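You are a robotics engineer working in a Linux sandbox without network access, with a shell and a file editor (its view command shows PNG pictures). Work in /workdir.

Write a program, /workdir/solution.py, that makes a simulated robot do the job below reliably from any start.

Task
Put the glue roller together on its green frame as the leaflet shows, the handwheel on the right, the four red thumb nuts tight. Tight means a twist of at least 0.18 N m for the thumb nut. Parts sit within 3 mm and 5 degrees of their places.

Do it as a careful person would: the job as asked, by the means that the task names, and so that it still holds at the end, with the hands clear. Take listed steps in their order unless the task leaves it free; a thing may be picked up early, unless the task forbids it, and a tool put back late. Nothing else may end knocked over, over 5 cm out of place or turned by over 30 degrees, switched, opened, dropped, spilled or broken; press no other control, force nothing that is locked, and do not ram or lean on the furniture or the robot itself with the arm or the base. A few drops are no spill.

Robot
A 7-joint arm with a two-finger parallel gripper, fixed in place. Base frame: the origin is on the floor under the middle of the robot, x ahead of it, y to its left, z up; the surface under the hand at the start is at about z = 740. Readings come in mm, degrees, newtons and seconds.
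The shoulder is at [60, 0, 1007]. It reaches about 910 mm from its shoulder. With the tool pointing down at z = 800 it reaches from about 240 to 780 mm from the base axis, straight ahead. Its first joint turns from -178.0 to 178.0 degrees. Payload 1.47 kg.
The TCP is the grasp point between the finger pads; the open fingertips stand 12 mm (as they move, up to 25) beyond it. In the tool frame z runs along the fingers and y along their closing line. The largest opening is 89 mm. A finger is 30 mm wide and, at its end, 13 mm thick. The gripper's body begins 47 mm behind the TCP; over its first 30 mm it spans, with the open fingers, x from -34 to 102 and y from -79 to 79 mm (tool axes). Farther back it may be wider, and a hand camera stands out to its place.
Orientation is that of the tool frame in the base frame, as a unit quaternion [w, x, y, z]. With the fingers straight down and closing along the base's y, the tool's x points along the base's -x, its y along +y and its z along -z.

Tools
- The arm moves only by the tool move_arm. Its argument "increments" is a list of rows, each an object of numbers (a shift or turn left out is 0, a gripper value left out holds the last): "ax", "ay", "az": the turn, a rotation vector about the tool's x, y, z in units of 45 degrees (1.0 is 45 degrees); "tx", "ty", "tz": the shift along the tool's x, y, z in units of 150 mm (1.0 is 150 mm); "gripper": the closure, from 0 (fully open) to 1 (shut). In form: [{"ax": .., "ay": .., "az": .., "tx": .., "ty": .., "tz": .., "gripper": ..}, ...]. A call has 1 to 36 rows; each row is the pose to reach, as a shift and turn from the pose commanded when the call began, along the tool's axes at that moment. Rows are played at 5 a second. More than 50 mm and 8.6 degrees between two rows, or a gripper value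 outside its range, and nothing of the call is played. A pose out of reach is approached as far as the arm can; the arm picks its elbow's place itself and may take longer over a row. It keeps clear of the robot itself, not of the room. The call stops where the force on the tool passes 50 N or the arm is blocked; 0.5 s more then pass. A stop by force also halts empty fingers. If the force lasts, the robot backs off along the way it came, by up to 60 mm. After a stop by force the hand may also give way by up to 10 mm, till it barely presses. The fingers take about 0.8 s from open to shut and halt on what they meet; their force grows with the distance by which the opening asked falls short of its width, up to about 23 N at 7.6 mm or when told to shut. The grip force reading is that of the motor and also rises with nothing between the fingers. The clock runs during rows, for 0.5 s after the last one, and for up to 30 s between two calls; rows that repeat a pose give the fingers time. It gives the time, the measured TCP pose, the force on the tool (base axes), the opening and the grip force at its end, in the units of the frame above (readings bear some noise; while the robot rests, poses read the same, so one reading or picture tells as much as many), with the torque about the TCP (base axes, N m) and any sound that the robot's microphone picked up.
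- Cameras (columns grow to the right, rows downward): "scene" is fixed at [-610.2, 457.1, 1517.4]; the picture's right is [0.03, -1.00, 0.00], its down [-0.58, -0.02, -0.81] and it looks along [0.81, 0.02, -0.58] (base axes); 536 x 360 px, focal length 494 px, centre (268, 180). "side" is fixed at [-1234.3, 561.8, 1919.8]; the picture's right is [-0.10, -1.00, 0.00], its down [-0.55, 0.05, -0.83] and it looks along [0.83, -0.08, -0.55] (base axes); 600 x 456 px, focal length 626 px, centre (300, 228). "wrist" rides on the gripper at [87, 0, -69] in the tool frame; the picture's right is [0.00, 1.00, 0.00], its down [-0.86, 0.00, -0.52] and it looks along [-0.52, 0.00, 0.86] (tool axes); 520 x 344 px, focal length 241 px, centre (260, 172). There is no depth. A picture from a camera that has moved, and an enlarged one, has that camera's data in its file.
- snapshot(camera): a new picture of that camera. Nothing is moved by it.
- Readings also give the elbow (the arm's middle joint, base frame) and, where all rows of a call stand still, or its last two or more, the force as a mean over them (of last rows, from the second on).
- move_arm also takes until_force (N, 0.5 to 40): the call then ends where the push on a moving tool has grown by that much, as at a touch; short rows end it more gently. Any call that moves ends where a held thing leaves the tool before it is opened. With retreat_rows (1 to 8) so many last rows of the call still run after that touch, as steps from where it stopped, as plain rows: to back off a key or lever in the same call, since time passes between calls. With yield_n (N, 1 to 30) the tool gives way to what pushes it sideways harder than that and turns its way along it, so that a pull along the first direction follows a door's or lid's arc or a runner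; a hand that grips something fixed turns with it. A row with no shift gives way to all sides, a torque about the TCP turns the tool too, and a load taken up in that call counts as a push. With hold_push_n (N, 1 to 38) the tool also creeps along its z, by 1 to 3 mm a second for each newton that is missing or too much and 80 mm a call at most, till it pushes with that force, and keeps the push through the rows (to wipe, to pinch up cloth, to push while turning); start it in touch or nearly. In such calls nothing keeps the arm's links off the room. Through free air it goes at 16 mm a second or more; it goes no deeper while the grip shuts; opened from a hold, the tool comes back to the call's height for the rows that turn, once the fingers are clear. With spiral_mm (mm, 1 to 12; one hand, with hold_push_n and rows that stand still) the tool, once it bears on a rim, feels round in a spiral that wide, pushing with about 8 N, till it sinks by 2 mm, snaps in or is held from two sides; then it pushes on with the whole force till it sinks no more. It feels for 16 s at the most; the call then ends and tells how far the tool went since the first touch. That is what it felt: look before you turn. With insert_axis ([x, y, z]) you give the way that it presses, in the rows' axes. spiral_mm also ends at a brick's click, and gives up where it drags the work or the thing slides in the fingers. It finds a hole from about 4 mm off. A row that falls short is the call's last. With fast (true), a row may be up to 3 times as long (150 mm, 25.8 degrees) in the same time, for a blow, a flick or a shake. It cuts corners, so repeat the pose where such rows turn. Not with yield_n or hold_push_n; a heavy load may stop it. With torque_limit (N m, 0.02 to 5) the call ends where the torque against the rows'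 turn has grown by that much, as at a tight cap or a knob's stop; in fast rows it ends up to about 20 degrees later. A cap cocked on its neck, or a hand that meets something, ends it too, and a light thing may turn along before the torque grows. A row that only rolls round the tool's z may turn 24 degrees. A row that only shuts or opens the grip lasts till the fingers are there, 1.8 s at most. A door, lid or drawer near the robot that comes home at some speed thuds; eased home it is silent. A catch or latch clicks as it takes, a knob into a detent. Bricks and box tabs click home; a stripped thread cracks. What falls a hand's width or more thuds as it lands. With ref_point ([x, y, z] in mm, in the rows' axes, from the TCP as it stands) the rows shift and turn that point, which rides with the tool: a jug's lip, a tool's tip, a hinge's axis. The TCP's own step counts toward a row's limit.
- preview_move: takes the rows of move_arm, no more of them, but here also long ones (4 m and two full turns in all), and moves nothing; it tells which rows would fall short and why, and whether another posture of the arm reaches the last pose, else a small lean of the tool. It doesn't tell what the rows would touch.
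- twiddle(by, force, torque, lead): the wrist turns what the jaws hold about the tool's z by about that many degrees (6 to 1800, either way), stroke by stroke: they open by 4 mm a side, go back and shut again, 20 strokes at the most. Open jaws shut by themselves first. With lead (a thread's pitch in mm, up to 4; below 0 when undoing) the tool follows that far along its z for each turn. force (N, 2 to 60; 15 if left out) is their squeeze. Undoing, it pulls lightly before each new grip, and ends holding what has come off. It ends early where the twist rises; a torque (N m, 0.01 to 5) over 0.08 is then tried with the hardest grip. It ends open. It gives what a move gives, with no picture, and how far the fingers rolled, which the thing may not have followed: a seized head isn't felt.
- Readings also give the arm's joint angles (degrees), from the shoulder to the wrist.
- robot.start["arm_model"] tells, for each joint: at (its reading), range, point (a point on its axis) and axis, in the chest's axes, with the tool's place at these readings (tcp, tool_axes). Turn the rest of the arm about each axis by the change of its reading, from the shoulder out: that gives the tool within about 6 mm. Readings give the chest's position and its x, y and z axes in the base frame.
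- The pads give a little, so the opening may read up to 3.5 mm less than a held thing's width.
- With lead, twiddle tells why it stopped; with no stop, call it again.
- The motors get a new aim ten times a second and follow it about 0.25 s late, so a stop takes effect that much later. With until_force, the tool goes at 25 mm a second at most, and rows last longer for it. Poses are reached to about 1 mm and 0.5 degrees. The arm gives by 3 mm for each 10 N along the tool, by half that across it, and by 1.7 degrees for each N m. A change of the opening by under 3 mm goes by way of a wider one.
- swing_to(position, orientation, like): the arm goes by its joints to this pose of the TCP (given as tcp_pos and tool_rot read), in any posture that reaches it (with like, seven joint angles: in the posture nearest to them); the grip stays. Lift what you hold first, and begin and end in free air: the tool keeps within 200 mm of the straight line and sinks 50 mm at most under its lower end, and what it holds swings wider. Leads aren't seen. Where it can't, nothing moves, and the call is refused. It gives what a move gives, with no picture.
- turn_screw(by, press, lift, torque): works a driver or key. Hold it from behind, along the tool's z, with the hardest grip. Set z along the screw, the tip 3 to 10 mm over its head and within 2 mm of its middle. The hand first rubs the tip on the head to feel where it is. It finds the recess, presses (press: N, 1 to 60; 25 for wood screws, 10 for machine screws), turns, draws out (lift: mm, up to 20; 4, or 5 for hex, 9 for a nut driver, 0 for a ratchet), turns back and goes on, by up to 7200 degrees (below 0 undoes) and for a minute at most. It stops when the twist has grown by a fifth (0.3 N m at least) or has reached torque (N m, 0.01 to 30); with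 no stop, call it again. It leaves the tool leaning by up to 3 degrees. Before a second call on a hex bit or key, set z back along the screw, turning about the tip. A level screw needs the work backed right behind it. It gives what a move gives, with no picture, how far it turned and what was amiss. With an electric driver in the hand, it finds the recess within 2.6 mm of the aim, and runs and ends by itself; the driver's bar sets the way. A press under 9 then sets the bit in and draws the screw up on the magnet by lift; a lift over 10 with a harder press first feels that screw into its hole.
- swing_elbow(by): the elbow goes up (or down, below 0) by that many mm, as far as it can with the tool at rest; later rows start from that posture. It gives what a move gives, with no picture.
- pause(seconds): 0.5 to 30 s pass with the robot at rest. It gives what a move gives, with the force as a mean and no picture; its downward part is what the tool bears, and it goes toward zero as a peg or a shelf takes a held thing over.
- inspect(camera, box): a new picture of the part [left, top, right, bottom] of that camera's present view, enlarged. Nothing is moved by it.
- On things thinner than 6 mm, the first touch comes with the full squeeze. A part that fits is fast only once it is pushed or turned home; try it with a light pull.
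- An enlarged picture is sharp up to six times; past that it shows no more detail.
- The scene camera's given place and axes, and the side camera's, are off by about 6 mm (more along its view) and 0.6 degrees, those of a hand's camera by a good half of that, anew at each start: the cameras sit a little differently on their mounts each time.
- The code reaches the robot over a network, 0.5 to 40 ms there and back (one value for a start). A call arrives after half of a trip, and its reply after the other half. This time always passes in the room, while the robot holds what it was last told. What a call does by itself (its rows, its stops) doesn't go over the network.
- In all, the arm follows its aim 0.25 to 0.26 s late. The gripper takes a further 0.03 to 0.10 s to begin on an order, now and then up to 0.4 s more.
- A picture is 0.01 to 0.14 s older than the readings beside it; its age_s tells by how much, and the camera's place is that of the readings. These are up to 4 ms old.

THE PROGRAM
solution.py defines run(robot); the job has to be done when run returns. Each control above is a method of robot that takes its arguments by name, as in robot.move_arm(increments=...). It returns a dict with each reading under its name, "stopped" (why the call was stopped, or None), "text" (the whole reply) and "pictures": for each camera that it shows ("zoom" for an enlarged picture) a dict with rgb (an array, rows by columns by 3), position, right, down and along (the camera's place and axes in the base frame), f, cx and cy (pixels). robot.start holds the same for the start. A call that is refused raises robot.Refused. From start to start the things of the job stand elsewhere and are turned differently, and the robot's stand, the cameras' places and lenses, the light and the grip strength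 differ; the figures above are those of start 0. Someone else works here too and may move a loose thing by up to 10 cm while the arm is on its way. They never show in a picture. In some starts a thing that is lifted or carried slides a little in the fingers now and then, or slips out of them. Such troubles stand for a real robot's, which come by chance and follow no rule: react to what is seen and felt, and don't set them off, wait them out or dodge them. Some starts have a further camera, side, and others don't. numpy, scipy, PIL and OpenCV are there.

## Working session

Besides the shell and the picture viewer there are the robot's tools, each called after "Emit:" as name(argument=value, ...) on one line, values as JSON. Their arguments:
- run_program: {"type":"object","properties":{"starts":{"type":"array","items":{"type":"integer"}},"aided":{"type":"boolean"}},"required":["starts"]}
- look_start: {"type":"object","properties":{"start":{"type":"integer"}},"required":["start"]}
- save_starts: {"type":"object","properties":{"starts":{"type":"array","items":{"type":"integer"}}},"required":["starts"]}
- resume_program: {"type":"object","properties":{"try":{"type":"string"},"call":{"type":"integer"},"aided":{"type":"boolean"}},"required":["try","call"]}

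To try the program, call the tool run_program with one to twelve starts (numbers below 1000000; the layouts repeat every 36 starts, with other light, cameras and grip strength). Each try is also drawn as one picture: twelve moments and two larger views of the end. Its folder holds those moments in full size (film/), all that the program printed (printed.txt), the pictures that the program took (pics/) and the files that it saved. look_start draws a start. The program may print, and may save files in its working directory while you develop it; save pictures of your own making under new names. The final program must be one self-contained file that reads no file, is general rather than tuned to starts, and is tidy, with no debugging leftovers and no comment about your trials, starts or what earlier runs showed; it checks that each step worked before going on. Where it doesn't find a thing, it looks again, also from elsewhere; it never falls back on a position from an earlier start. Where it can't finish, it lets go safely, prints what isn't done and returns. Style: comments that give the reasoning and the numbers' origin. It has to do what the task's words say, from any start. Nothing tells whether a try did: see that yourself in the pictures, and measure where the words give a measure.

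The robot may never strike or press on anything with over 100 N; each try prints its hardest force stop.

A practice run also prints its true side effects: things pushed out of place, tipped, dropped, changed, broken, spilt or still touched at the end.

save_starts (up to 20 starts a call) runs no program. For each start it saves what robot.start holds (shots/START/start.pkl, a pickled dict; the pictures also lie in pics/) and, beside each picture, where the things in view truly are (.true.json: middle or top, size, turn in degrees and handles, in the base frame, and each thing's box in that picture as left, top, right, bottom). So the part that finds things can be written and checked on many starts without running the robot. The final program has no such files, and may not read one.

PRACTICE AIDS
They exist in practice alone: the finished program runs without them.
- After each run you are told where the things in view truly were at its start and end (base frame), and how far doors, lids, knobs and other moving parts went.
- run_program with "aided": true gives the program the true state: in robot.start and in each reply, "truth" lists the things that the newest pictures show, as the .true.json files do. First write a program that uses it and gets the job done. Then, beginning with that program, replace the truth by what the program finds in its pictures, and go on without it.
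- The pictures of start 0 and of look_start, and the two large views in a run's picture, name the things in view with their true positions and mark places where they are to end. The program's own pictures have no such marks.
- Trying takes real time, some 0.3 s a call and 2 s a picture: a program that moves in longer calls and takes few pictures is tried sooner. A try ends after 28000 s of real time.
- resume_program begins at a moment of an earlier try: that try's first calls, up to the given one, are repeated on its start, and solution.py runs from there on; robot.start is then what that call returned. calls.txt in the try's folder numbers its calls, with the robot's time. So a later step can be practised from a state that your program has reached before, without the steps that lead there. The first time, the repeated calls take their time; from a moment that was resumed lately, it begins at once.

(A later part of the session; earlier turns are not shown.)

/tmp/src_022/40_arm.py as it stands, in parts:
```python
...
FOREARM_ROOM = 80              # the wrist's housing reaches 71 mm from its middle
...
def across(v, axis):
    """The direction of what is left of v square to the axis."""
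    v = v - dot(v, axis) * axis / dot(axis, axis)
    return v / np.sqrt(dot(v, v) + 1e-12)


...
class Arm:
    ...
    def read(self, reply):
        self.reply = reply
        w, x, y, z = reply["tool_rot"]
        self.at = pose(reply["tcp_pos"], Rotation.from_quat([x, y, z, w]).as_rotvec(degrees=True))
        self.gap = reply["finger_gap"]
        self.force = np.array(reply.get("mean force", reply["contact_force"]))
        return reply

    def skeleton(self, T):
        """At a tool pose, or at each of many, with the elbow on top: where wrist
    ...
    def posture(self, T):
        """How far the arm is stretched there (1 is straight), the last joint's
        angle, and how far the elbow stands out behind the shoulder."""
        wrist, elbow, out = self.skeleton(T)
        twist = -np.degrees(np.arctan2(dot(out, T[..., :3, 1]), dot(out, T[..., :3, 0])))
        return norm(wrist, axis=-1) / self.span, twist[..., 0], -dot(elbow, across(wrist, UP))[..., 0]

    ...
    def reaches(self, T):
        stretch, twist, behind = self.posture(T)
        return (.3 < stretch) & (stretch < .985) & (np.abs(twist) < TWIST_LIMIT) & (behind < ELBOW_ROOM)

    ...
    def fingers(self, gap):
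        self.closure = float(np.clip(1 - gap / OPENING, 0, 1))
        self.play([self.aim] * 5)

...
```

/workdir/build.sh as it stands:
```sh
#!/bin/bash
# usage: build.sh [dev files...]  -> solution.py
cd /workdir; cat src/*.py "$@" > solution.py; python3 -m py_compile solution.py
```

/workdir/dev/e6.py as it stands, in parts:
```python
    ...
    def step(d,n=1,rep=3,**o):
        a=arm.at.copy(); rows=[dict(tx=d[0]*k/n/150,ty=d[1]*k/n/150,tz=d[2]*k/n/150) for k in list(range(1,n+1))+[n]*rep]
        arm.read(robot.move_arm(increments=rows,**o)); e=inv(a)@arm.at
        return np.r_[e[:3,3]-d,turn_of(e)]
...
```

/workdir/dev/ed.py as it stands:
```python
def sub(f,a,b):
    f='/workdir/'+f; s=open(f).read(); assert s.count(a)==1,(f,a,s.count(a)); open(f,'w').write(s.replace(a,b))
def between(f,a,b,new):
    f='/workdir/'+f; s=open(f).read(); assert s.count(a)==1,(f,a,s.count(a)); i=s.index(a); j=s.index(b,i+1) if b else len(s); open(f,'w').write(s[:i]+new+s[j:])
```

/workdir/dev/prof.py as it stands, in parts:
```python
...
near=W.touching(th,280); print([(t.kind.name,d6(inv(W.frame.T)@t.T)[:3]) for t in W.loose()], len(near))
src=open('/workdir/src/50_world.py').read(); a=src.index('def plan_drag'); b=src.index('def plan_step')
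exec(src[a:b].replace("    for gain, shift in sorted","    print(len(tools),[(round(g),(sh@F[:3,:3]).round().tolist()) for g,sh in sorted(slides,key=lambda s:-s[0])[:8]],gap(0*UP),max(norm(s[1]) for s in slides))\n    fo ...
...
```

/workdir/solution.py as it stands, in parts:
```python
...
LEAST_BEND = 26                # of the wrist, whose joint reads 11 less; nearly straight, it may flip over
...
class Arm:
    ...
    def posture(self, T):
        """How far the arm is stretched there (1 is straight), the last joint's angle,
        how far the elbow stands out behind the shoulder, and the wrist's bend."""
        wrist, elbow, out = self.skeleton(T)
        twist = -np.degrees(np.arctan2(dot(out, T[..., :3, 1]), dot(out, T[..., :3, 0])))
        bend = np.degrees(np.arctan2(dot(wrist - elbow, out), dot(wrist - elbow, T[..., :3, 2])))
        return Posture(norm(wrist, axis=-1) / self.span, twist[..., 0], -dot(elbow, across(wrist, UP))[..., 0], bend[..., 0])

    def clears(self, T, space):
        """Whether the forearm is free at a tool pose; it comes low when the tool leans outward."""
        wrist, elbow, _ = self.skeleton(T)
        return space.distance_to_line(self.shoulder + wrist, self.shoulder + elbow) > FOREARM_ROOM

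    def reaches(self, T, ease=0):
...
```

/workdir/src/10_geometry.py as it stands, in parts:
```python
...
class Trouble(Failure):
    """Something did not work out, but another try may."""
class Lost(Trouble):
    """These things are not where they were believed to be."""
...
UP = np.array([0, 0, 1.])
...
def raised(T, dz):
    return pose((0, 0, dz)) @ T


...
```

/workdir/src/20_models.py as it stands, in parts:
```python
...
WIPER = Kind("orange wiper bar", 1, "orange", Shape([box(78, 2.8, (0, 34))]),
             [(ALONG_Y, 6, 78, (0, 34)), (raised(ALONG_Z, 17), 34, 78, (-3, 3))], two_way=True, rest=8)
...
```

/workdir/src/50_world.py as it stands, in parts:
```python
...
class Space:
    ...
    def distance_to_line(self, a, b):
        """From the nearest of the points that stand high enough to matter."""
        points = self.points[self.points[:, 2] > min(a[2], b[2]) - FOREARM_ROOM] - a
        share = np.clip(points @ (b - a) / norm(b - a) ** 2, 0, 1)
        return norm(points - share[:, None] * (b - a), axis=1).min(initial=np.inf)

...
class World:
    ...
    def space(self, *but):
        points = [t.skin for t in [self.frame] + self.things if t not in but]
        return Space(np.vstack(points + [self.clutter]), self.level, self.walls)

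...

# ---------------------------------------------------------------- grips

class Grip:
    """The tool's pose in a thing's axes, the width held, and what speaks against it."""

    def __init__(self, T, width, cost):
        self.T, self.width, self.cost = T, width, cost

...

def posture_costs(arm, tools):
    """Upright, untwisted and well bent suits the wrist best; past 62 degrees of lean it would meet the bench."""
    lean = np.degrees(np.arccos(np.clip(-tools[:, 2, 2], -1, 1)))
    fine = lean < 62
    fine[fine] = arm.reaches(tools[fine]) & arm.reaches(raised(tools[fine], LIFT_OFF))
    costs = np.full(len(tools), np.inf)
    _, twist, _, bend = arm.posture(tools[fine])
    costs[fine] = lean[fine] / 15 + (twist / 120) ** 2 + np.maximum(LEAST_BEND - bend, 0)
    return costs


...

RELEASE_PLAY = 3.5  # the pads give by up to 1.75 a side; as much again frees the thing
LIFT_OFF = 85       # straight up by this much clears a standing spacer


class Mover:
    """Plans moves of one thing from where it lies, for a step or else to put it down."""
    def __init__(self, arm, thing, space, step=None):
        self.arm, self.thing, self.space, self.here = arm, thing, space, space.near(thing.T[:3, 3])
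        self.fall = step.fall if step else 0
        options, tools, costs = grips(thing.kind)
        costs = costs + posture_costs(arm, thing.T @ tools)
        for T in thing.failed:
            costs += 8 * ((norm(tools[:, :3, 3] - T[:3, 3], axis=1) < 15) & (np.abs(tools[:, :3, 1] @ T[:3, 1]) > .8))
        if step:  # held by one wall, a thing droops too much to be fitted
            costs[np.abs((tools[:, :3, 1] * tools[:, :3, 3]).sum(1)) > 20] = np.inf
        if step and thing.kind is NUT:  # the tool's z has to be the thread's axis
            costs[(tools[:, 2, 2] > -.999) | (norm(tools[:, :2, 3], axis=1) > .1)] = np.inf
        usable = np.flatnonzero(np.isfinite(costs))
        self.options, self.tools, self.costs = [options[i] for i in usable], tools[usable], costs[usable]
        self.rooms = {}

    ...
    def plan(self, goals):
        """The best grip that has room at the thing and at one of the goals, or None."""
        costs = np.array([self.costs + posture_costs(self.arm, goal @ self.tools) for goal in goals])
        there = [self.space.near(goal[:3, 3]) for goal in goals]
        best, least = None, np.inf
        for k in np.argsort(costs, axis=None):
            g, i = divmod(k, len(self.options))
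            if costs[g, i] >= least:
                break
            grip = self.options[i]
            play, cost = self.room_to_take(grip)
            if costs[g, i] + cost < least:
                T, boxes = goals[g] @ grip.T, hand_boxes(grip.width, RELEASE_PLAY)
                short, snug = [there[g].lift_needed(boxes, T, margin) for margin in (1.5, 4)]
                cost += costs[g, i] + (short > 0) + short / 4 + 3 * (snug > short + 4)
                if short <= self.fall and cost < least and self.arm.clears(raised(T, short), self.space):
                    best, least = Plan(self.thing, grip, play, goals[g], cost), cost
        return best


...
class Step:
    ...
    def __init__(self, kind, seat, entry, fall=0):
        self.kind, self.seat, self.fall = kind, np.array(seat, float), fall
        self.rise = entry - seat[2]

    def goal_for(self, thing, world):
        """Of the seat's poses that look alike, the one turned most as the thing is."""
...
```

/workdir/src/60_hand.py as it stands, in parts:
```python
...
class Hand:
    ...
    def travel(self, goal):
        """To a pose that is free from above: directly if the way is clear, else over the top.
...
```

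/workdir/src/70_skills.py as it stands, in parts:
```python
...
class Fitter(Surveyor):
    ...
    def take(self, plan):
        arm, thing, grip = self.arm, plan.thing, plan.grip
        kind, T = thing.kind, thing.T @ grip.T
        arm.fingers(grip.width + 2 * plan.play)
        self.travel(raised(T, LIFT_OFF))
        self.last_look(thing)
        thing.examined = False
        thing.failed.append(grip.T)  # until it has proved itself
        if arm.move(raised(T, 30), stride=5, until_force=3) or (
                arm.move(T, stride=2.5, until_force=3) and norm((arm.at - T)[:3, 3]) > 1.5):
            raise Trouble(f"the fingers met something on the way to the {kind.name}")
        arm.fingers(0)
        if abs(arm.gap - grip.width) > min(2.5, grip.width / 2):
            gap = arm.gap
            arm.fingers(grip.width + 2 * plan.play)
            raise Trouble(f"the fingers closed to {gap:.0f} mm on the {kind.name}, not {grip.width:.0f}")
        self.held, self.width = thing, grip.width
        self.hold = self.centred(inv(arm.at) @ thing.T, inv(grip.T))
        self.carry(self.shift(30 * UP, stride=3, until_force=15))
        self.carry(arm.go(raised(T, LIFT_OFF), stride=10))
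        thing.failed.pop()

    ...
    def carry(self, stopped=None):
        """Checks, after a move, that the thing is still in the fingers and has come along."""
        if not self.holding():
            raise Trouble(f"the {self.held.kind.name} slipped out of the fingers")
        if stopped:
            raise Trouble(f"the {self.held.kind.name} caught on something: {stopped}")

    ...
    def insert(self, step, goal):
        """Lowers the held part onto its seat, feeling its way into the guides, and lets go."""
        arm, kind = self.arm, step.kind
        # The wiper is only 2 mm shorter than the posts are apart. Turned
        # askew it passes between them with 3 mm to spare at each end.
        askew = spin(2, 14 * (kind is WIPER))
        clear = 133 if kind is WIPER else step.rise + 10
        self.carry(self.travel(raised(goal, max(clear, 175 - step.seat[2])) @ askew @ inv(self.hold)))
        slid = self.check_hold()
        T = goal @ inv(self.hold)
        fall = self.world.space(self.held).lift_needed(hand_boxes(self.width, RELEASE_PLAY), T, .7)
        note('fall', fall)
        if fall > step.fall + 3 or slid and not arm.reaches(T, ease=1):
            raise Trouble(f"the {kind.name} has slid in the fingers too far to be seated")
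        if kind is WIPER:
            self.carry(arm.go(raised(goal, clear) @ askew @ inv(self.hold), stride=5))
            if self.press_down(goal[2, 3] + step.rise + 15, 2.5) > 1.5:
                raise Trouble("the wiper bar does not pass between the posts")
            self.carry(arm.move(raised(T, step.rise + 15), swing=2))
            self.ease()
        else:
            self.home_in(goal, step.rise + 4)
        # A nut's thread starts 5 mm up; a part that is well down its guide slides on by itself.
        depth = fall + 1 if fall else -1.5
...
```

```bash
cd /workdir && for s in 108 109 111 113 116; do echo "#### $s"; dev/L 027_start$s 330 | grep -B3 -A4 -E "closed to 0|fell short|too far|left the tool" | grep -v "^--" | head -24; done
```

```text
#### 108
examined thumb nut [0.5, 0.3, -0.1, 0.0, -0.0, -0.4] 0.99 2 [262.7, 41.0, -0.1, 0.0, 0.0, 61.6] 0
plan thumb nut seat 7.16 8 26.2
last look [0.5, -0.0, -0.0, -0.0, -0.0, 1.0] 0.99
PRINT thumb nut: the fingers closed to 0 mm on the thumb nut, not 26
examined thumb nut [64.5, 23.3, 6.8, -56.6, -101.1, 62.3] 0.56 3 [273.0, 108.9, 6.8, 3.6, -133.5, 96.7] 1
PRINT thumb nut: the thumb nut is not where it was seen
examined thumb nut [0.7, -0.6, -0.8, -0.7, -2.5, -121.2] 0.99 3 [268.3, 102.1, -0.9, 0.7, -2.1, -57.8] 0
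FIND ['thumb nut'] -> [('thumb nut', [268.3, 102.1, 0.2, 0.7, -2.1, -57.8])]
#### 109
examined black [0.2, -0.6, -0.0, -0.0, 0.0, -0.2] 0.91 2 [478.8, -90.1, -0.1, 0.0, 0.0, -155.2] 0
plan black seat 6.85 8 20
last look [-0.3, -0.6, -0.0, 0.0, 0.0, -0.0] 0.97
PRINT black: the fingers closed to 0 mm on the black, not 20
examined black [0.5, 1.0, -0.0, 0.0, -0.0, -0.8] 0 3 [478.7, -91.2, -0.1, 0.0, 0.0, -156.0] 0
PRINT black: the black is not where it was seen
examined black [-0.4, -0.4, -1.2, 1.5, -0.2, 179.9] 0.95 3 [566.1, -71.5, -1.3, 0.1, -0.9, 18.0] 0
FIND ['black'] -> [('black', [566.1, -71.5, 0.1, 0.1, -0.9, 18.0])]
#### 111
examined brass [0.2, 0.4, -0.0, -0.0, -0.0, -0.1] 0.97 2 [108.2, 78.6, -0.1, -0.1, -0.0, 72.3] 0
plan brass seat 32.67 5 20
last look [-0.5, -1.5, -0.1, 0.0, -0.0, 0.0] 0.95
PRINT brass: the fingers closed to 0 mm on the brass, not 20
examined brass [-0.7, 0.3, 0.0, 0.0, -0.0, 2.3] 0 3 [107.8, 78.0, -0.0, -0.1, -0.0, 74.5] 0
PRINT brass: the brass is not where it was seen
examined brass [0.2, 0.3, -0.1, -0.0, 0.0, -0.1] 0.94 3 [148.2, 126.6, -0.1, -0.1, -0.0, 53.1] 0
FIND ['brass'] -> [('brass', [148.2, 126.6, -0.0, -0.1, -0.0, 53.1])]
#### 113
examined white spacer block [-0.2, -0.1, -0.0, 0.0, -0.0, -0.5] 0.98 2 [449.7, 170.7, -0.0, -0.0, 0.0, -151.1] 0
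plan white spacer block seat 12.28 8 20
last look [0.2, 0.9, -0.0, -0.0, 0.0, 0.0] 0.93
GO FAILED the arm fell short of a pose from [ 267. 464.3 1044.3] ((225.01), ([ 0.02, -30.21, -0. ])) to [ 286.77 505.41 1004.17] ((225.00), ([ 0.02, -30.18, -0. ])) posture Posture(stretch=(1.00), twist=(23.7), behind=(-278.25), bend=(140.63)) at [ 284.7 500.4 1006.6] ((225.05), ([ 0. , -30.24, -0. ])) [58.2, 57.4, 14.0, 23.4, -
PRINT white spacer block: the arm fell short of a pose
in hand False 0.69 0.92 0.92 [-0.2, 0.8, 1.4, -0.3, -0.1, 0.2]
swing from [45.0, -13.6, 11.4, 114.1, 2.6, 79.4, -2.1] [ 277.5 347.7 1069.2]
swung to [55.8, -13.3, 1.8, 113.9, 0.3, 79.5, -0.2] [ 278.2 347.4 1070.5] [ 277.94 347.44 1069.99] None
examined white spacer block [-0.5, -0.1, -0.0, -0.0, -0.0, 0.4] 0.88 2 [155.9, 116.5, -0.0, -0.1, -0.0, -89.6] 0
examined white spacer block [0.1, 0.2, -0.0, 0.0, 0.0, 0.3] 0.89 2 [548.4, -62.9, -0.2, 0.1, 0.0, 104.2] 0
plan white spacer block seat 4.16 8 20
last look [0.1, 0.7, -0.0, -0.0, 0.0, -0.1] 0.94
GO FAILED row 10: the held thing left the tool from [689.79 12.58 896.34] ((-30.74), ([-0. , 0.06, 0. ])) to [406.61 384.83 986.72] ((225.00), ([ 0.02, 0.18, -0. ])) posture Posture(stretch=(0.76), twist=(3.), behind=(-107.29), bend=(78.98)) at [518.1 239.2 951.6] ((268.05), ([ 0.16, 0. , -0. ])) [23.4, 9.6, 4.4, 107.9, -0.8, 62
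PRINT white spacer block: row 10: the held thing left the tool
examined white spacer block [-14.8, 56.5, 15.9, 82.3, 4.6, 4.2] 0.98 3 [297.5, -45.6, 15.7, 61.6, 66.6, 75.3] 1
FIND ['white spacer block'] -> [('white spacer block', [297.5, -45.6, 16.7, 61.6, 66.6, 75.3])]
examined thumb nut [0.6, 0.6, -0.1, -0.0, -0.0, 0.8] 0.99 3 [285.3, 1.8, -0.2, 0.0, -0.0, 53.7] 0
examined thumb nut [0.7, 0.5, -0.2, 0.0, 0.0, -2.1] 1.0 3 [198.0, -8.0, -0.3, 0.0, -0.0, 63.5] 0
== thumb nut 1593.1
plan thumb nut seat 7.21 8 26.2
last look [0.3, 0.2, -0.0, -0.0, -0.0, -0.2] 1.0
PRINT thumb nut: the fingers closed to 0 mm on the thumb nut, not 26
examined thumb nut [0.8, 0.3, -0.1, 0.0, 0.0, -0.4] 0.97 2 [224.6, 65.2, -0.1, 0.1, -0.0, 64.1] 0
plan thumb nut seat 7.15 8 26.2
#### 116
plan brass seat 15.4 8 20
last look [0.2, -0.3, -0.0, 0.0, -0.0, 0.1] 0.95
SOUND heard: thud
GO FAILED row 6: the held thing left the tool from [311.06 201.99 861.29] ((258.61), ([-0. , 0.03, 0. ])) to [311.06 201.99 976.35] ((258.61), ([-0. , 0.03, 0. ])) posture Posture(stretch=(0.50), twist=(-39.84), behind=(71.45), bend=(73.52)) at [311.8 201.7 976. ] ((258.55), ([-0.02, 0.16, 0. ])) [32.1, -29.7, 5.7, 142.9, 3.1, 6
PRINT brass: row 6: the held thing left the tool
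examined brass [0.7, 9.2, 16.8, -3.2, -125.8, 125.8] 0.94 3 [-7.0, -145.8, 16.9, -90.0, -1.7, 1.7] 1
FIND ['brass'] -> [('brass', [-7.0, -145.8, 16.9, -90.0, -1.7, 1.7])]
examined brass [-0.1, 0.0, -0.0, 0.0, 0.0, -0.6] 0.92 2 [259.1, -83.4, 0.1, 0.0, -0.0, -142.9] 0
plan brass seat 15.05 8 20
last look [-0.4, -0.1, -0.0, 0.0, 0.0, -0.3] 0.96
in hand True 0.65 0.62 0.79 [-4.6, -0.4, 7.8, 0.0, 9.5, -0.0]
fall 57.52
PRINT brass: the brass has slid in the fingers too far to be seated
in hand True 0.79 0.77 0.94 [5.5, -0.3, -3.7, -0.0, -9.3, -0.1]
examined brass [-0.7, 0.2, -0.0, -0.0, -0.0, 0.2] 0.92 2 [491.5, 104.5, -0.0, -0.0, -0.0, -29.8] 0
plan brass seat 14.8 8 20
last look [0.0, 0.2, -0.0, 0.0, 0.0, -0.1] 0.98
```

```bash
cd /workdir && cat > /tmp/e.py <<'EOF'
exec(open('dev/ed.py').read())
sub('src/40_arm.py','''        wrist, elbow, _ = self.skeleton(T)
        return space.distance_to_line(self.shoulder + wrist, self.shoulder + elbow) > FOREARM_ROOM
''','''        wrist, elbow, out = self.skeleton(T)
        wrists = [wrist]
        if self.posture(T).bend < LEAST_BEND + 10:  # nearly straight, the wrist may as well hang under the tool's axis
            wrists.append(wrist + self.wrist_offset * (out - across(UP, T[:3, 2])))
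        return all(space.distance_to_line(self.shoulder + w, self.shoulder + elbow) > FOREARM_ROOM for w in wrists)
''')
sub('src/50_world.py','''def posture_costs(arm, tools):''','''def posture_costs(arm, tools, lift=LIFT_OFF):''')
sub('src/50_world.py','arm.reaches(raised(tools[fine], LIFT_OFF))','arm.reaches(raised(tools[fine], lift))')
sub('src/50_world.py','''RELEASE_PLAY = 3.5  # the pads give by up to 1.75 a side; as much again frees the thing
LIFT_OFF = 85       # straight up by this much clears a standing spacer


''','')
sub('src/50_world.py','''# ---------------------------------------------------------------- grips

''','''# ---------------------------------------------------------------- grips

RELEASE_PLAY = 3.5  # the pads give by up to 1.75 a side; as much again frees the thing
LIFT_OFF = 85       # straight up by this much clears a standing spacer


''')
sub('src/50_world.py','''        self.fall = step.fall if step else 0
''','''        self.fall, self.lift = (step.fall, max(step.hover, LIFT_OFF)) if step else (0, LIFT_OFF)
''')
sub('src/50_world.py','''        for T in thing.failed:
            costs += 8 * ((norm(tools[:, :3, 3] - T[:3, 3], axis=1) < 15) & (np.abs(tools[:, :3, 1] @ T[:3, 1]) > .8))
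''','''        failures = sum((norm(tools[:, :3, 3] - T[:3, 3], axis=1) < 15) & (np.abs(tools[:, :3, 1] @ T[:3, 1]) > .8)
                       for T in thing.failed)
        costs += np.where(failures < 3, 8 * failures, np.inf)
''')
sub('src/50_world.py','posture_costs(self.arm, goal @ self.tools) for','posture_costs(self.arm, goal @ self.tools, self.lift) for')
sub('src/50_world.py','''        self.rise = entry - seat[2]
''','''        self.rise = entry - seat[2]
        self.hover = max(self.rise + 10, 179 - seat[2])  # it arrives 10 mm over the studs
''')
sub('src/70_skills.py','''        clear = 133 if kind is WIPER else step.rise + 10
        self.carry(self.travel(raised(goal, max(clear, 175 - step.seat[2])) @ askew @ inv(self.hold)))
''','''        self.carry(self.travel(raised(goal, step.hover) @ askew @ inv(self.hold)))
''')
sub('src/70_skills.py','raised(goal, clear) @ askew','raised(goal, step.hover) @ askew')
sub('src/70_skills.py','''            arm.fingers(grip.width + 2 * plan.play)
            raise Trouble(f"the fingers closed to''','''            arm.fingers(grip.width + 2 * plan.play)
            if gap < grip.width / 2:
                raise Lost([thing], f"the fingers found no {kind.name} between them")
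            thing.strayed = True
            raise Trouble(f"the fingers closed to''')
EOF
python3 /tmp/e.py; ./build.sh dev/hook.py; timeout 300 python3 dev/ptest.py "[12,30,28]" | cut -c1-300; cat src/20_models.py | sed -n 1,165p
```

```text
12 72s brass:park brass [ 57 228]->[300 -16] c26 p8 w34 l40 10s
30 46s brass:seat [342 226]->[85  0] c53 p8 w20 l50 3s | black:park black [13 89]->[132 128] c8 p5 w34 l10 14s
28 23s brass:seat [117  95]->[85  0] c33 p5 w20 l40 7s | thumb:park thumb [159   5]->[240 140] c8 p8 w26 l0 1s
# ---------------------------------------------------------------- the things
# Sizes were measured in close-up pictures. A standing thing's origin is the
# middle of its underside; a roller's is the middle of its barrel. The frame's
# x runs to the right as seen from its label, its y to the back.

SIDES = (-1, 1)


def frame_shape():
    solids = [box(108, (-112, 56), (0, 12))]
    for a in SIDES:
        solids += [box((79 * a, 91 * a), 47, (12, 29)),                          # sill
                   rod((42 * a, -80), 8, (12, 64)), rod((42 * a, -80), 9, (64, 66)),
                   rod((42 * a, -80), 3.8, (66, 71.5)),                          # column, cap and pin
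                   box((69 * a, 74 * a), 12, (12, 17)),                          # trough's end stop
                   box((72 * a, 79 * a), (21, 25.2), (41, 67)),                  # wiper's slot
                   box((72 * a, 79 * a), (31.8, 36), (41, 67))]
        for b in SIDES:
            solids += [box((79.1 * a, 90.9 * a), (12.5 * b, 47 * b), (29, 144)),  # post
                       rod((85 * a, 33 * b), 3, (144, 169)),                     # stud
                       box((37 * a, 53 * a), (30 * b, 34.6 * b), (12, 17))]      # trough's side stop
    return Shape(solids, step=3)


def block_shape(height, notch_below, notch_above):
    """H in plan, to slide between two posts; a notch takes a roller's shaft."""
    low, high = 5.5 * notch_below, height - 5.5 * notch_above
    solids = [box(6.5, 11.9, (low, high))]
    for a in SIDES:
        solids.append(box((6.5 * a, 9.8 * a), 16.9, (low, high)))
        for span in [(0, low)] * notch_below + [(high, height)] * notch_above:
            solids.append(box(6.5, (6.5 * a, 11.9 * a), span))
            solids += [box((6.5 * b, 9.8 * b), (6.5 * a, 16.9 * a), span) for b in SIDES]
    return Shape(solids, step=1.5)


def roller_shape(wheel):
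    solids = [rod((0, 0), 22, (-55.5, 55.5), 0), rod((0, 0), 5, (-101, 112 if wheel else 101), 0)]
    solids += [rod((0, 0), 8, (63.2 * a, 73.1 * a), 0) for a in SIDES]
    return Shape(solids + [rod((0, 0), 25.6, (111.7, 125), 0)] * wheel, step=2.5)


def trough_shape():
    walls = [s for a in SIDES for s in (box(67.7, (26.9 * a, 28.7 * a), (2, 28)),
                                        box((65.9 * a, 67.7 * a), 26.9, (2, 28)))]
    return Shape([box(67.7, 28.7, (0, 2))] + walls, step=2.5, rounded=True)


def drilled(solids, spots, radius, thickness):
    holes = [(x, y, z, radius, up) for x, y in spots for z, up in ((0, -1), (thickness, 1))]
    return Shape(solids, holes)


def rest_shape(x, y, rail_x, rail_y, rail_top):
    rails = [box(rail_x, (rail_y[0] * a, rail_y[1] * a), (7.7, rail_top)) for a in SIDES]
    return Shape([box(x, y, (0, 7.7))] + rails, step=3)


def cradle_shape():
    forks = [box((80 * a, 90 * a), 14, (7.7, 33)) for a in SIDES]
    forks += [box((80 * a, 90 * a), (6 * b, 14 * b), (33, 41)) for a in SIDES for b in SIDES]
    return Shape([box(100, 26, (0, 7.7))] + forks, step=3)


class Kind:
    """What is known of one sort of thing.
    handles: pairs of faces to grip, each as (pose, width, half length, heights);
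        the fingers close along that pose's y
    period: the turn about its z after which it looks the same
    two_way: it is the same upside down
    rest: the height of its origin above the bench as it is laid out
    balance: the x of its centre of mass"""

    def __init__(self, name, count, colour, shape, handles=(), period=180, two_way=False, rest=0, balance=0):
        self.name, self.count, self.colour, self.shape, self.handles = name, count, colour, shape, handles
        self.period, self.rest, self.rolls = period, rest, handles is BARREL
        self.centre = np.array([balance, 0, shape.middle[2]])
        self.radius = norm((shape.high - shape.low)[:2]) / 2
        self.symmetries = [spin(2, a) for a in range(0, 360, period)]
        if two_way:
            self.symmetries += [S @ about(shape.middle, spin(0, 180)) for S in self.symmetries]

    @cached_property
    def sides(self):
        """The thing's poses as it lies on the bench with each of its sides down."""
        flat = spin(2, 15 * (self.period == 30))  # a nut lies on a flat, not on a corner
        turns = ((0, 0, 0), (180, 0, 0), (90, 0, 0), (-90, 0, 0), (0, 90, 0), (0, -90, 0))[:1 if self.rolls else 6]
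        found = []
        for R in (pose(turn=turn) @ flat @ S for turn in turns for S in self.symmetries):
            if all(norm(R[2, :3] - T[2, :3]) > .3 for T in found):
                x, y, _ = place(R, self.shape.middle)
                found.append(pose((-x, -y, -self.lowest(R))) @ R)
        return found

    def lowest(self, T):
        return place(T, self.shape.skin)[:, 2].min()

    def rolled_upright(self, T):
        """A roller is the same at any turn about its axis; its z is kept up."""
        return T @ spin(0, np.degrees(np.arctan2(-T[2, 1], T[2, 2])) * self.rolls)

    def squared(self, T):
        """The pose turned by the least to lie flat on a side, with its lowest point kept."""
        up = T[:3, :3] @ max((side[2, :3] for side in self.sides), key=lambda up: up @ T[2, :3])
        flat = about(place(T, self.shape.middle), pose(turn=Rotation.align_vectors(UP, up)[0].as_rotvec(degrees=True))) @ T
        return raised(flat, self.lowest(T) - self.lowest(flat))

    def turns(self, T):
        """How many quarter turns, each about a line that the fingers can close
        along, it takes to set the thing upright from T."""
        up = T[2, :3]
        if self.rolls or any(S[2, 2] * up[2] > .7 for S in self.symmetries):
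            return 0
        level = any(abs(H[2, 1]) < .1 and abs(H[:3, 1] @ up) < .7 for H, *_ in self.handles)
        return 1 if level and abs(up[2]) <= .7 else 2


def block_kind(name, colour, height, notch_below, notch_above):
    heights = (2 * notch_below, height - 2 * notch_above)
    return Kind(name, 2, colour, block_shape(height, notch_below, notch_above),
                [(ALONG_X, 20, 17, heights), (ALONG_Y, 34, 10, (0, height)),
                 (raised(ALONG_Z, height / 2), height, 10, (-17, 17))],
                two_way=notch_below and notch_above)


ALONG_X, ALONG_Y, ALONG_Z = spin(2, 90), np.eye(4), spin(0, 90)
BARREL = [(ALONG_Y, 44, 55.5, (0, 0))]
FRAME = Kind("frame", 1, "green", frame_shape(), period=360)
BRASS = block_kind("brass bearing block", "brass", 20, False, True)
SPACER = block_kind("white spacer block", "metal", 74, True, True)
BLACK = block_kind("black bearing block", "black", 22, True, False)
TROUGH = Kind("glue trough", 1, "metal", trough_shape(),
              [(ALONG_Y, 58, 68, (0, 28)), (raised(ALONG_Z, 14), 28, 64, (-28, 28))]
              + [(pose((0, 28 * a, 0)), 2, 64, (4, 28)) for a in SIDES])
STEEL = Kind("steel glue roller", 1, "steel", roller_shape(True), BARREL, period=360, rest=38, balance=12)
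RUBBER = Kind("rubber roller", 1, "black", roller_shape(False), BARREL, rest=38)
FEED = Kind("feed table", 1, "metal", drilled(
    [box(65.6, 26.9, (0, 6))] + [box((54.5 * a, 65.6 * a), 26.9, (6, 20)) for a in SIDES],
    [(-42, 0), (42, 0)], 4.7, 6),
    [(ALONG_Y, 54, 66, (0, 6)), (raised(ALONG_Z, 3), 6, 50, (-27, 27))]
    + [(pose((60 * a, 0, 0)) @ ALONG_X, 11, 27, (8, 20)) for a in SIDES], rest=12)
WIPER = Kind("orange wiper bar", 1, "orange", Shape([box(78, 2.8, (0, 34))]),
             [(ALONG_Y, 6, 78, (0, 34)), (raised(ALONG_Z, 17), 34, 78, (-3, 3))], two_way=True, rest=8)
BRIDGE = Kind("bridge bar", 2, "metal", drilled([box(9.9, 46.9, (0, 9))], [(0, -33), (0, 33)], 4.05, 9),
              [(ALONG_X, 20, 47, (0, 9)), (raised(ALONG_X @ ALONG_Z, 4.5), 9, 47, (-10, 10))], two_way=True, rest=16.7)
NUT = Kind("thumb nut", 4, "red",
           Shape([rod((0, 0), 13.55, (5, 17), sides=12), rod((0, 0), 6, (0, 5))],
                 [(0, 0, 17, 3.35, 1), (0, 0, 0, 3.35, -1)], step=1.5),
           [(spin(2, a), 26.2, 3.5, (5, 17)) for a in range(15, 180, 30)]
           + [(raised(ALONG_Z, 8.5), 17, 4, (-4, 4))], period=30)
PARTS = [BRASS, TROUGH, STEEL, FEED, WIPER, SPACER, RUBBER, BLACK, BRIDGE, NUT]
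CRADLE = Kind("roller cradle", 2, "wood", cradle_shape())
FEED_REST = Kind("feed table's rest", 1, "wood", rest_shape(40, 70, 30, (21, 29), 16.5))
REST_UNDER = {STEEL: CRADLE, RUBBER: CRADLE,
              WIPER: Kind("wiper bar's stand", 1, "wood", rest_shape(70, 18, 50, (3, 10), 15)),
              BRIDGE: Kind("bridge bars' rest", 1, "wood", rest_shape(50, 52, 42, (16, 24), 16.7))}

# ---------------------------------------------------------------- the hand

OPENING = 88.8
CAMERA = pose((87, 0, -69)) @ spin(1, -31.2) @ spin(2, 90)  # in the tool frame
FOCAL = 241


def tip_depth(gap):
```

```bash
cd /workdir && cat > /tmp/e.py <<'EOF'
exec(open('dev/ed.py').read())
between('src/40_arm.py','        wrist, elbow, out = self.skeleton(T)\n        wrists','    def reaches(','''        wrist, elbow, _ = self.skeleton(T)
        wrists = [self.shoulder + wrist]
        if self.posture(T).bend < LEAST_BEND + 10:  # nearly straight, the wrist may as well hang under the tool's axis
            wrists.append(T[:3, 3] - self.hand_length * T[:3, 2] - self.wrist_offset * across(UP, T[:3, 2]))
        return all(space.distance_to_line(w, self.shoulder + elbow) > FOREARM_ROOM for w in wrists)

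''')
EOF
python3 /tmp/e.py; ./build.sh dev/hook.py; (timeout 400 python3 dev/ptest.py "[12,30,28,29]" | cut -c1-300) & (timeout 400 python3 dev/ptest.py "[0,11,26,2]" | cut -c1-300); wait
```

```text
12 65s brass:park brass [ 57 228]->[107 179] c0 p0 w0 l0 5s
30 51s brass:seat [342 226]->[85  0] c53 p8 w20 l50 3s | black:park black [13 89]->[132 128] c8 p5 w34 l10 16s
28 26s brass:seat [117  95]->[85  0] c33 p5 w20 l40 8s | thumb:park thumb [159   5]->[240 140] c8 p8 w26 l0 2s
29 48s brass:park brass [-122  107]->[156 104] c15 p5 w34 l40 14s | thumb:park thumb [142 -33]->[156 104] c11 p8 w26 l10 4s
0 79s black:park black [-44  79]->[240  44] c13 p3.5 w34 l30 18s
11 51s brass:park brass [247 218]->[300 -16] c9 p8 w20 l30 13s | glue :park glue  [-368   90]->[ 528 -100] c17 p3.5 w2 l30 9s | thumb:park thumb [128  90]->[288  -4] c8 p8 w26 l0 1s | thumb:park thumb [163 150]->[288  -4] c9 p8 w26 l10 1s
26 51s brass:park brass [199 220]->[312 -16] c10 p8 w34 l30 12s | glue :park glue  [ 11 201]->[264  80] c8 p8 w2 l20 10s | thumb:park thumb [165 142]->[312  -4] c7 p8 w26 l0 1s
2 40s black:park black [19 81]->[180  32] c11 p5 w34 l0 16s | thumb:park thumb [155 -44]->[192  32] c8 p8 w26 l0 2s | thumb:park thumb [ 19 237]->[192  32] c13 p8 w26 l30 1s
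```

```bash
cd /workdir; uptime; grep -n "note(\|keep(\|record(\|d6(" src/*.py | cut -c1-150; cat src/30_vision.py
```

```text
 23:23:35 up  2:16,  0 users,  load average: 0.00, 0.26, 0.41
src/65_survey.py:317:            note('calibrated', match, len(tries), d6(self.mount), self.world.level)
src/65_survey.py:322:            note('levelled', agreement(FRAME, frame.T, views), d6(self.mount), self.world.level)
src/65_survey.py:336:                    note('gone', thing.kind.name, match); keep(view, [thing.body], 'gone', others)
src/65_survey.py:350:            record('stray', self, thing, views)
src/65_survey.py:354:        note('examined', kind.name, d6(inv(thing.T) @ T), match, len(views), d6(inv(world.frame.T) @ T), kind.turns(T)); keep(vie
src/65_survey.py:370:            record('scan', self, kinds, views)
src/65_survey.py:378:                    note('suspects', [(round(m), d6(inv(world.frame.T) @ T)[:3]) for m, T in suspects])
src/70_skills.py:50:        note('dragged', (arm.at - T)[:3, 3], (plan.goal - thing.T)[:3, 3], arm.force)
src/70_skills.py:61:        note('last look', d6(inv(thing.T) @ seen), match); keep(view, [thing.body], 'last', others)
src/70_skills.py:90:        record('hold', self, self.held, [view])
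src/70_skills.py:105:        note('in hand', slid, kept[0], nudged[0], moved[0], moved[0] and d6(moved[1] @ inv(self.hold)))
src/70_skills.py:107:        keep(view, [(kind.shape, arm.at @ self.hold)], 'hold')
src/70_skills.py:129:            note('home', self.offset_from(goal))
src/70_skills.py:131:        note('homed', self.offset_from(goal))
src/70_skills.py:165:        note('fall', fall)
src/70_skills.py:181:            note('down', d6(inv(goal) @ arm.at @ self.hold), self.world.frame.T[:3, :3].T @ arm.force)
src/70_skills.py:235:        note('seat', d6(inv(goal) @ seen), match, len(views)); keep(views[0], [(kind.shape, seen)], 'seat', others)
src/70_skills.py:258:            note('twiddle', stopped, arm.reply.get('fingers rolled'), arm.reply.get('strokes'), arm.at[2, 3] - spot[2], arm.reply
src/80_job.py:45:        note('plan', plan.thing.kind.name, 'seat' if to_seat else 'aside', plan.cost, plan.play, plan.grip.width)
src/80_job.py:130:            note('==', todo[0].kind.name, job.arm.reply['time'])
# ---------------------------------------------------------------- pictures

BENCH_RGB = np.array([100., 124., 157.])  # the bench's blue when grey things look grey
DIRECTIONS = 8                            # of edges, over half a turn


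def ramp(x, zero, one):
    return np.clip((x - zero) / (one - zero), 0, 1)


def colour_share(rgb, colour):
    """0 to 1: how well balanced colours fit a paint. Ratios of the channels
    hold in shade and glare; brightness only parts black from metal."""
    r, g, b = np.moveaxis(np.log(rgb + 6), -1, 0)
    warm, yellow, light = r - g, g - b, rgb.mean(-1)
    grey = ramp(warm + yellow, -.3, -.2) * ramp(warm + yellow, .42, .3) * ramp(warm - yellow, -.2, -.12)
    return {
        "bench": lambda: (ramp(warm + yellow, -.2, -.3) * ramp(warm + yellow, -.9, -.75)
                          * ramp(yellow, -.08, -.14) * ramp(light, 25, 40)),
        "green": lambda: ramp(warm, -.06, -.12) * ramp(yellow, -.14, -.07),
        "red": lambda: ramp(warm - yellow, .3, .5),
        "orange": lambda: ramp(warm, .25, .4) * ramp(yellow, .13, .25),
        "brass": lambda: ramp(yellow, .25, .45) * ramp(yellow - 1.6 * warm, 0, .15),
        "wood": lambda: ramp(yellow, .15, .25) * ramp(warm, .08, .15) * ramp(warm, .6, .5),
        "metal": lambda: grey * ramp(light, 45, 70),
        "steel": lambda: grey * ramp(light, 20, 40),
        "black": lambda: np.maximum(grey * ramp(light, 125, 95), ramp(light, 70, 58) * ramp(yellow, .25, .1)),
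    }[colour]()


class View:
    """One picture, with the camera's pose and colours balanced on the bench."""

    def __init__(self, picture, mount=np.eye(4), fingers=None, balance=None):
        u, _, vt = np.linalg.svd(np.c_[picture["right"], picture["down"], picture["along"]])
        self.given = pose(picture["position"])
        self.given[:3, :3] = u @ vt
        self.T = self.given @ mount
        self.f = picture["f"]
        self.centre = np.array([picture["cx"], picture["cy"]]) - .5
        self.fingers = [fingers] if fingers else []
        rgb = picture["rgb"].astype(np.float32)
        self.size = np.array(rgb.shape[1::-1])
        self.balance = self._balance(rgb, balance)
        self.rgb = (rgb * self.balance).astype(np.float32)
        self.maps = {}

    @staticmethod
    def _balance(rgb, known):
        pixels = rgb[::3, ::3].reshape(-1, 3)
        r, g, b = pixels.T
        blue = pixels[(b > 1.15 * r) & (b > 1.06 * g) & (b < 1.9 * r) & (g > 1.03 * r) & (b > 50)]
        if len(blue) < .04 * len(pixels):
            return np.ones(3) if known is None else known
        return BENCH_RGB / np.median(blue, axis=0)

    @property
    def eye(self):
        return self.T[:3, 3]

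    def project(self, points):
        q = (points - self.eye) @ self.T[:3, :3]
        return q[..., :2] / np.maximum(q[..., 2:], 1) * self.f + self.centre

    def rays(self, uv):
        uv = (np.asarray(uv, float) - self.centre) / self.f
        rays = np.concatenate([uv, np.ones_like(uv[..., :1])], -1) @ self.T[:3, :3].T
        return rays / norm(rays, axis=-1, keepdims=True)

    def on_level(self, uv, z):
        """Where the rays through these pixels meet the height z."""
        rays = self.rays(uv)
        return self.eye + rays * (z - self.eye[2]) / np.minimum(rays[..., 2:], -.15)

    def pixel(self, point):
        """The size of a pixel at that point, in mm."""
        return (point - self.eye) @ self.T[:3, 2] / self.f

    def shows(self, points, others=()):
        uv = self.project(points)
        clear = ((uv > 3) & (uv < self.size - 4)).all(1)
        for shape, T in self.fingers + list(others):
            if clear.any() and self._may_hide(shape, T, points[clear]):
                back = inv(T)
                clear[clear] = ~shape.hides(place(back, self.eye), place(back, points[clear]))
        return clear

    def _may_hide(self, shape, T, points):
        a, b = self.project(place(T, shape.corners)), self.project(points)
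        return (a.min(0) < b.max(0)).all() and (b.min(0) < a.max(0)).all()

    def sample(self, uv):
        uv = np.asarray(uv, np.float32)
        return cv2.remap(self.rgb, uv[..., 0], uv[..., 1], cv2.INTER_LINEAR, borderMode=cv2.BORDER_REPLICATE)

    def match_edges(self, shape, T, reach, others, most):
        """For the shape's visible edge points: the point's number, the edge's
        normal in the picture, the offset along it to the likeliest edge, its
        contrast, and whether the edge is sure to show (on the outline, or
        round a face that is turned up)."""
        eye = place(inv(T), self.eye)
        i = shape.edges_seen(eye, most)
        points = place(T, shape.points[i])
        uv = self.project(points)
        tangent = self.project(points + shape.tangents[i] @ T[:3, :3].T) - uv
        length = norm(tangent, axis=1)
        keep = self.shows(points, others) & (length * self.pixel(T[:3, 3]) > .25)  # not seen end on
        if keep.sum() < 8:
            return None
        i, uv, tangent = i[keep], uv[keep], tangent[keep] / length[keep, None]
        normal = tangent[:, ::-1] * [1, -1]
        steps = np.arange(-int(2 * reach) - 5, int(2 * reach) + 6) / 2
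        line = uv[:, None] + steps[:, None] * normal[:, None]
        profile = sum(self.sample(line + k * tangent[:, None]) for k in (-1.5, 0, 1.5)) / 3
        slope = 2 * norm(gaussian_filter1d(profile, 1.4, axis=1, order=1, mode="nearest"), axis=2)
        left, mid, right, steps = slope[:, :-2], slope[:, 1:-1], slope[:, 2:], steps[1:-1]
        peak = (mid >= left) & (mid > right) & (np.abs(steps) <= reach)
        best = np.arange(len(uv)), np.argmax(peak * mid / (mid + 8) * np.exp(-(steps / reach) ** 2), axis=1)
        a, b, c = left[best], mid[best], right[best]
        offset = steps[best[1]] + np.clip((a - c) / np.minimum(a - 2 * b + c, -1e-6), -1, 1) / 4
        f1, f2 = [(n[i] * (eye - shape.points[i])).sum(1) > 0 for n in (shape.n1, shape.n2)]
        upper = np.maximum(shape.n1[i] @ T[2, :3], shape.n2[i] @ T[2, :3]) > .7
        return i, normal, offset, b * peak[best], (f1 != f2) | upper & ~shape.groove[i]

    def silhouettes(self, bodies):
        mask = np.zeros(self.size[::-1], np.uint8)
        for shape, T in bodies:
            for solid in shape.solids:
                corners = self.project(place(T, solid.corners)).round().astype(np.int32)
                cv2.fillConvexPoly(mask, cv2.convexHull(corners), 1)
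        return mask

    def level_map(self, z, cell):
        """The picture laid flat on the height z: the first cell's place, each
        cell's pixel, its colour, whether it shows, and edge strength by direction."""
        if (z, cell) not in self.maps:
            corners = self.on_level(np.array([[0, 0], [0, 1], [1, 0], [1, 1]]) * self.size, z)[:, :2]
            low = np.maximum(corners.min(0), self.eye[:2] - 600)
            high = np.minimum(corners.max(0), self.eye[:2] + 600)
            x, y = np.meshgrid(*[np.arange(a, b, cell) for a, b in zip(low, high)])
            uv = self.project(np.dstack([x, y, np.full_like(x, z)])).astype(np.float32)
            valid = cv2.remap(1 - self.silhouettes(self.fingers), uv, None, cv2.INTER_NEAREST) > 0
            rgb = cv2.GaussianBlur(self.sample(uv), (0, 0), .7)
            gx, gy = [cv2.Sobel(rgb, -1, *d, scale=1 / 8) for d in ((1, 0), (0, 1))]
            across = [np.sqrt((gx * np.float32(c) + gy * np.float32(s)) ** 2 @ np.ones(3, np.float32))
                      for c, s in ring((0, 0), 1, 2 * DIRECTIONS)[:DIRECTIONS]]
            edges = []
            for k in range(DIRECTIONS):  # an edge changes across its direction, not along it
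                e = np.maximum(across[k - DIRECTIONS // 2] - 1.5 * across[k], 0) * valid
                edges.append(cv2.GaussianBlur(e / (e + 5), (0, 0), .8).astype(np.float16))
            self.maps[z, cell] = low, uv, rgb, valid, np.array(edges)
        return self.maps[z, cell]


# ---------------------------------------------------------------- fitting models

BLOOM = .4  # mm by which an outline may look stouter or slimmer than it is
# How far a pose may be from its first guess: mm along and degrees about x, y, z.
STANDING = (20, 20, .05, .05, .05, 20)
TUMBLED = (20, 20, 15, 12, 12, 20)


def remount(views, mount):
    for view in views:
        view.T = view.given @ mount


def fit(shape, T, views, reaches, spread=STANDING, others=(), axes=np.eye(3), mount=None):
    """Moves a shape until its edges lie on those in the pictures, searching
    less far (mm) each round. With a mount, the camera's seat on the hand is
    fitted too and returned as well. Glare and rounded corners make a thing
    look a little stouter or slimmer; lest that be taken for a change of
    distance, it is an unknown of its own, the first."""
    spread = np.r_[BLOOM, spread, [] if mount is None else [3, 3, 3, .4, .4, .4]]
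    scale = np.r_[1, np.resize([1, 1, 1, *[np.pi / 180] * 3], len(spread) - 1)]
    total = np.zeros(len(spread))
    for reach in reaches:
        middle = place(T, shape.middle)
        slopes, misses, weights, widths = [], [], [], []
        for view in views:
            pixels = np.clip(reach / max(view.pixel(middle), .01), 2, 30)
            found = view.match_edges(shape, T, pixels, others, 450)
            if found is None:
                continue
            i, normal, offset, contrast, _ = found
            points = place(T, shape.points[i])
            q = (points - view.eye) @ view.T[:3, :3]
            g = np.c_[normal, -(normal * q[:, :2]).sum(1) / q[:, 2]] * view.f / q[:, 2:]
            h = g @ view.T[:3, :3].T
            stouter = (h @ T[:3, :3] * shape.outward[i]).sum(1)
            slope = np.c_[stouter, h @ axes, np.cross(points - middle, h) @ axes, -g, -np.cross(q, g)]
            slopes.append(slope[:, :len(spread)] * scale)
            misses.append(offset)
            # Neighbouring points err alike: a picture counts as about 100 good ones.
            weights.append(contrast / (contrast + 6) * (contrast > 1) * min(1, 100 / len(q)))
            widths.append(np.full(len(q), pixels / 3))
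        if not slopes:
            break
        J, miss, weight, width = map(np.concatenate, (slopes, misses, weights, widths))
        step = np.zeros(len(spread))
        for _ in range(6):
            w = weight / (1 + ((miss - J @ step) / width) ** 2) ** 2 / np.maximum(width, 1)
            step = np.linalg.solve(J.T @ (J * w[:, None]) + np.diag(spread ** -2.),
                                   J.T @ (w * miss) - total / spread ** 2)
        total[1:] += step[1:]
        T = about(middle, pose(axes @ step[1:4], axes @ step[4:7])) @ T
        if mount is not None:
            mount = mount @ pose(step[7:10], step[10:])
            remount(views, mount)
    return T if mount is None else (T, mount)


def slack(view):
    """In pixels: the camera's aim is known to about 0.17 degrees."""
    return max(1., .003 * view.f)


def edges_found(shape, T, views, others=(), most=450):
    """For the edge points that are sure to show: how well each is found in
    its picture (0 to 1), and along which of the shape's axes its edge runs."""
    found, ways = [], []
    for view in views:
        if matches := view.match_edges(shape, T, 2.5 * slack(view), others, most):
            i, _, offset, contrast, sure = matches
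            found += list((ramp(np.abs(offset) / slack(view), 1.5, .6) * ramp(contrast, 1, 3))[sure])
            ways += list(np.abs(shape.tangents[i[sure]]).argmax(1))
    return np.array(found), np.array(ways, int)


def evidence(shape, T, views, others=()):
    """Edge points found, less those missed. Of two poses that both fit well,
    this prefers the one that explains more of the pictures."""
    return np.sum(2 * edges_found(shape, T, views, others, 5000)[0] - 1)


def outline_share(shape, T, views, others=()):
    """A bar's short ends count for more than their length, or it could slide along itself."""
    found, ways = edges_found(shape, T, views, others)
    return np.average(found, weights=np.bincount(ways)[ways] ** -.6) if len(found) else 0


def agreement(kind, T, views, others=()):
    """0 to 1: the share of a thing's outline found in the pictures, times the
    share of its surface that has its colour. None if too little of it shows."""
    shape, paint, shown = kind.shape, [], []
    skin = some(shape.skin, 200)
    for view in views:
        eye = place(inv(T), view.eye)
        front = skin[~shape.hides(eye, skin)]
        shown.append(view.shows(place(T, front), others).sum() / max(len(front), 1))
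        # Colour is read well inside the outline, where nothing else is in front.
        inner = cv2.findNonZero(cv2.erode(view.silhouettes([(shape, T)]), np.ones((int(2 * slack(view) + 1) | 1,) * 2)))
        if inner is not None:
            uv = some(inner, 150).reshape(-1, 2)
            rays = view.rays(uv)
            depth = shape.first_hit(eye, rays @ T[:3, :3])
            col, row = uv[view.shows(view.eye + rays * depth[:, None], others)].T
            paint += list(colour_share(view.rgb[row, col], kind.colour))
    if not paint or max(shown) < .2:
        return None
    # Bright paints are dark on their shaded sides, but black is dark all over.
    return outline_share(shape, T, views, others) * ramp(np.mean(paint), *((.4, .8) if kind.colour == "black" else (.1, .55)))


def guesses(kind, view, level, allowed, known, most=4):
    """Likely poses of a thing that stands as it is laid out, at any allowed place and
    heading in one picture from above. `known` masks the pixels of things already found."""
    shape, rest, above = kind.shape, pose((0, 0, kind.rest)), np.array([0, 1, 5000.])
    points = place(rest, shape.points)
    radius = norm(points[:, :2], axis=1).max()
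    cell = 1. if radius < 55 else 2.
    low, uv, rgb, valid, edges = view.level_map(level, cell)
    known = cv2.remap(known, uv, None, cv2.INTER_NEAREST) > 0
    # Parts lie on the wooden rests, so what they cover may well be wood.
    paint = np.where(known, np.float32(.5 * (kind.colour == "wood")), colour_share(rgb, kind.colour)) * valid

    i = shape.edges_seen(above, 10000)
    upward, tangent = np.maximum(shape.n1[i, 2], shape.n2[i, 2]) > .3, shape.tangents[i]
    keep = np.flatnonzero((upward | shape.round[i]) & (np.abs(tangent[:, 2]) < .7))
    keep = keep[np.linspace(0, len(keep) - 1, 70).astype(int)]
    rim, rim_angle = points[i][keep], np.degrees(np.arctan2(tangent[keep, 1], tangent[keep, 0]))
    top = shape.skin[~shape.hides(above, shape.skin)]
    top = place(rest, top[np.linspace(0, len(top) - 1, 24).astype(int)]) * [.85, .85, 1]

    # Only places that have the thing's colour about them are tried.
    height = np.median(top[:, 2])
    eye_height = view.eye[2] - level
    row, col = 2 * np.argwhere(cv2.blur(paint, (11, 11))[::2, ::2] > .4).T
    spots = (low + np.c_[col, row] * cell - view.eye[:2]) * (1 - height / eye_height)
    spots = spots[allowed(spots + view.eye[:2])].astype(np.float32)

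    def shown_at(spots, model):
        flat = (spots[:, None] + model[:, :2]) * (eye_height / (eye_height - model[:, 2:])) + view.eye[:2]
        col, row = np.moveaxis(np.round((flat - low) / cell).astype(int), -1, 0)
        return np.clip(row, 0, len(paint) - 1), np.clip(col, 0, paint.shape[1] - 1)

    found = []
    headings = int(np.radians(kind.period) * radius / (2.5 * cell)) + 1
    for heading in np.linspace(0, kind.period, headings, endpoint=False):
        turn = spin(2, heading)
        share = paint[shown_at(spots, place(turn, top))].mean(1)
        near = np.flatnonzero(share > .4)
        direction = np.round((rim_angle + heading) * DIRECTIONS / 180).astype(int) % DIRECTIONS
        score = edges[(direction, *shown_at(spots[near], place(turn, rim)))].mean(1, dtype=np.float32)
        score *= ramp(share[near], 0, .7)
        found += [(score[k], heading, spots[near[k]] + view.eye[:2]) for k in np.argsort(-score)[:30]]
    best = []
    for score, heading, spot in sorted(found, key=lambda f: -f[0]):
        if score < .12 or len(best) == most:
            break
        if all(norm(spot - T[:2, 3]) > 15 for _, T in best):
            best.append((score, pose((*spot, level), (0, 0, heading)) @ rest))
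    return best
```

```bash
cd /workdir && cat > build.sh <<'EOF'
#!/bin/bash
# usage: build.sh [dev files...]  -> solution.py; with no dev files the logging lines are stripped (final)
cd /workdir
if [ $# = 0 ]; then cat src/*.py | grep -vE '^\s*(note|keep|record)\(' > solution.py; else cat src/*.py "$@" > solution.py; fi
python3 -m py_compile solution.py
EOF
./build.sh && wc solution.py && awk 'length>125' solution.py | wc -l; python3 -m pyflakes solution.py 2>&1 | head; ./build.sh dev/hook.py
```

```text
  2320  15368 118533 solution.py
3
python3.13: No module named pyflakes
```

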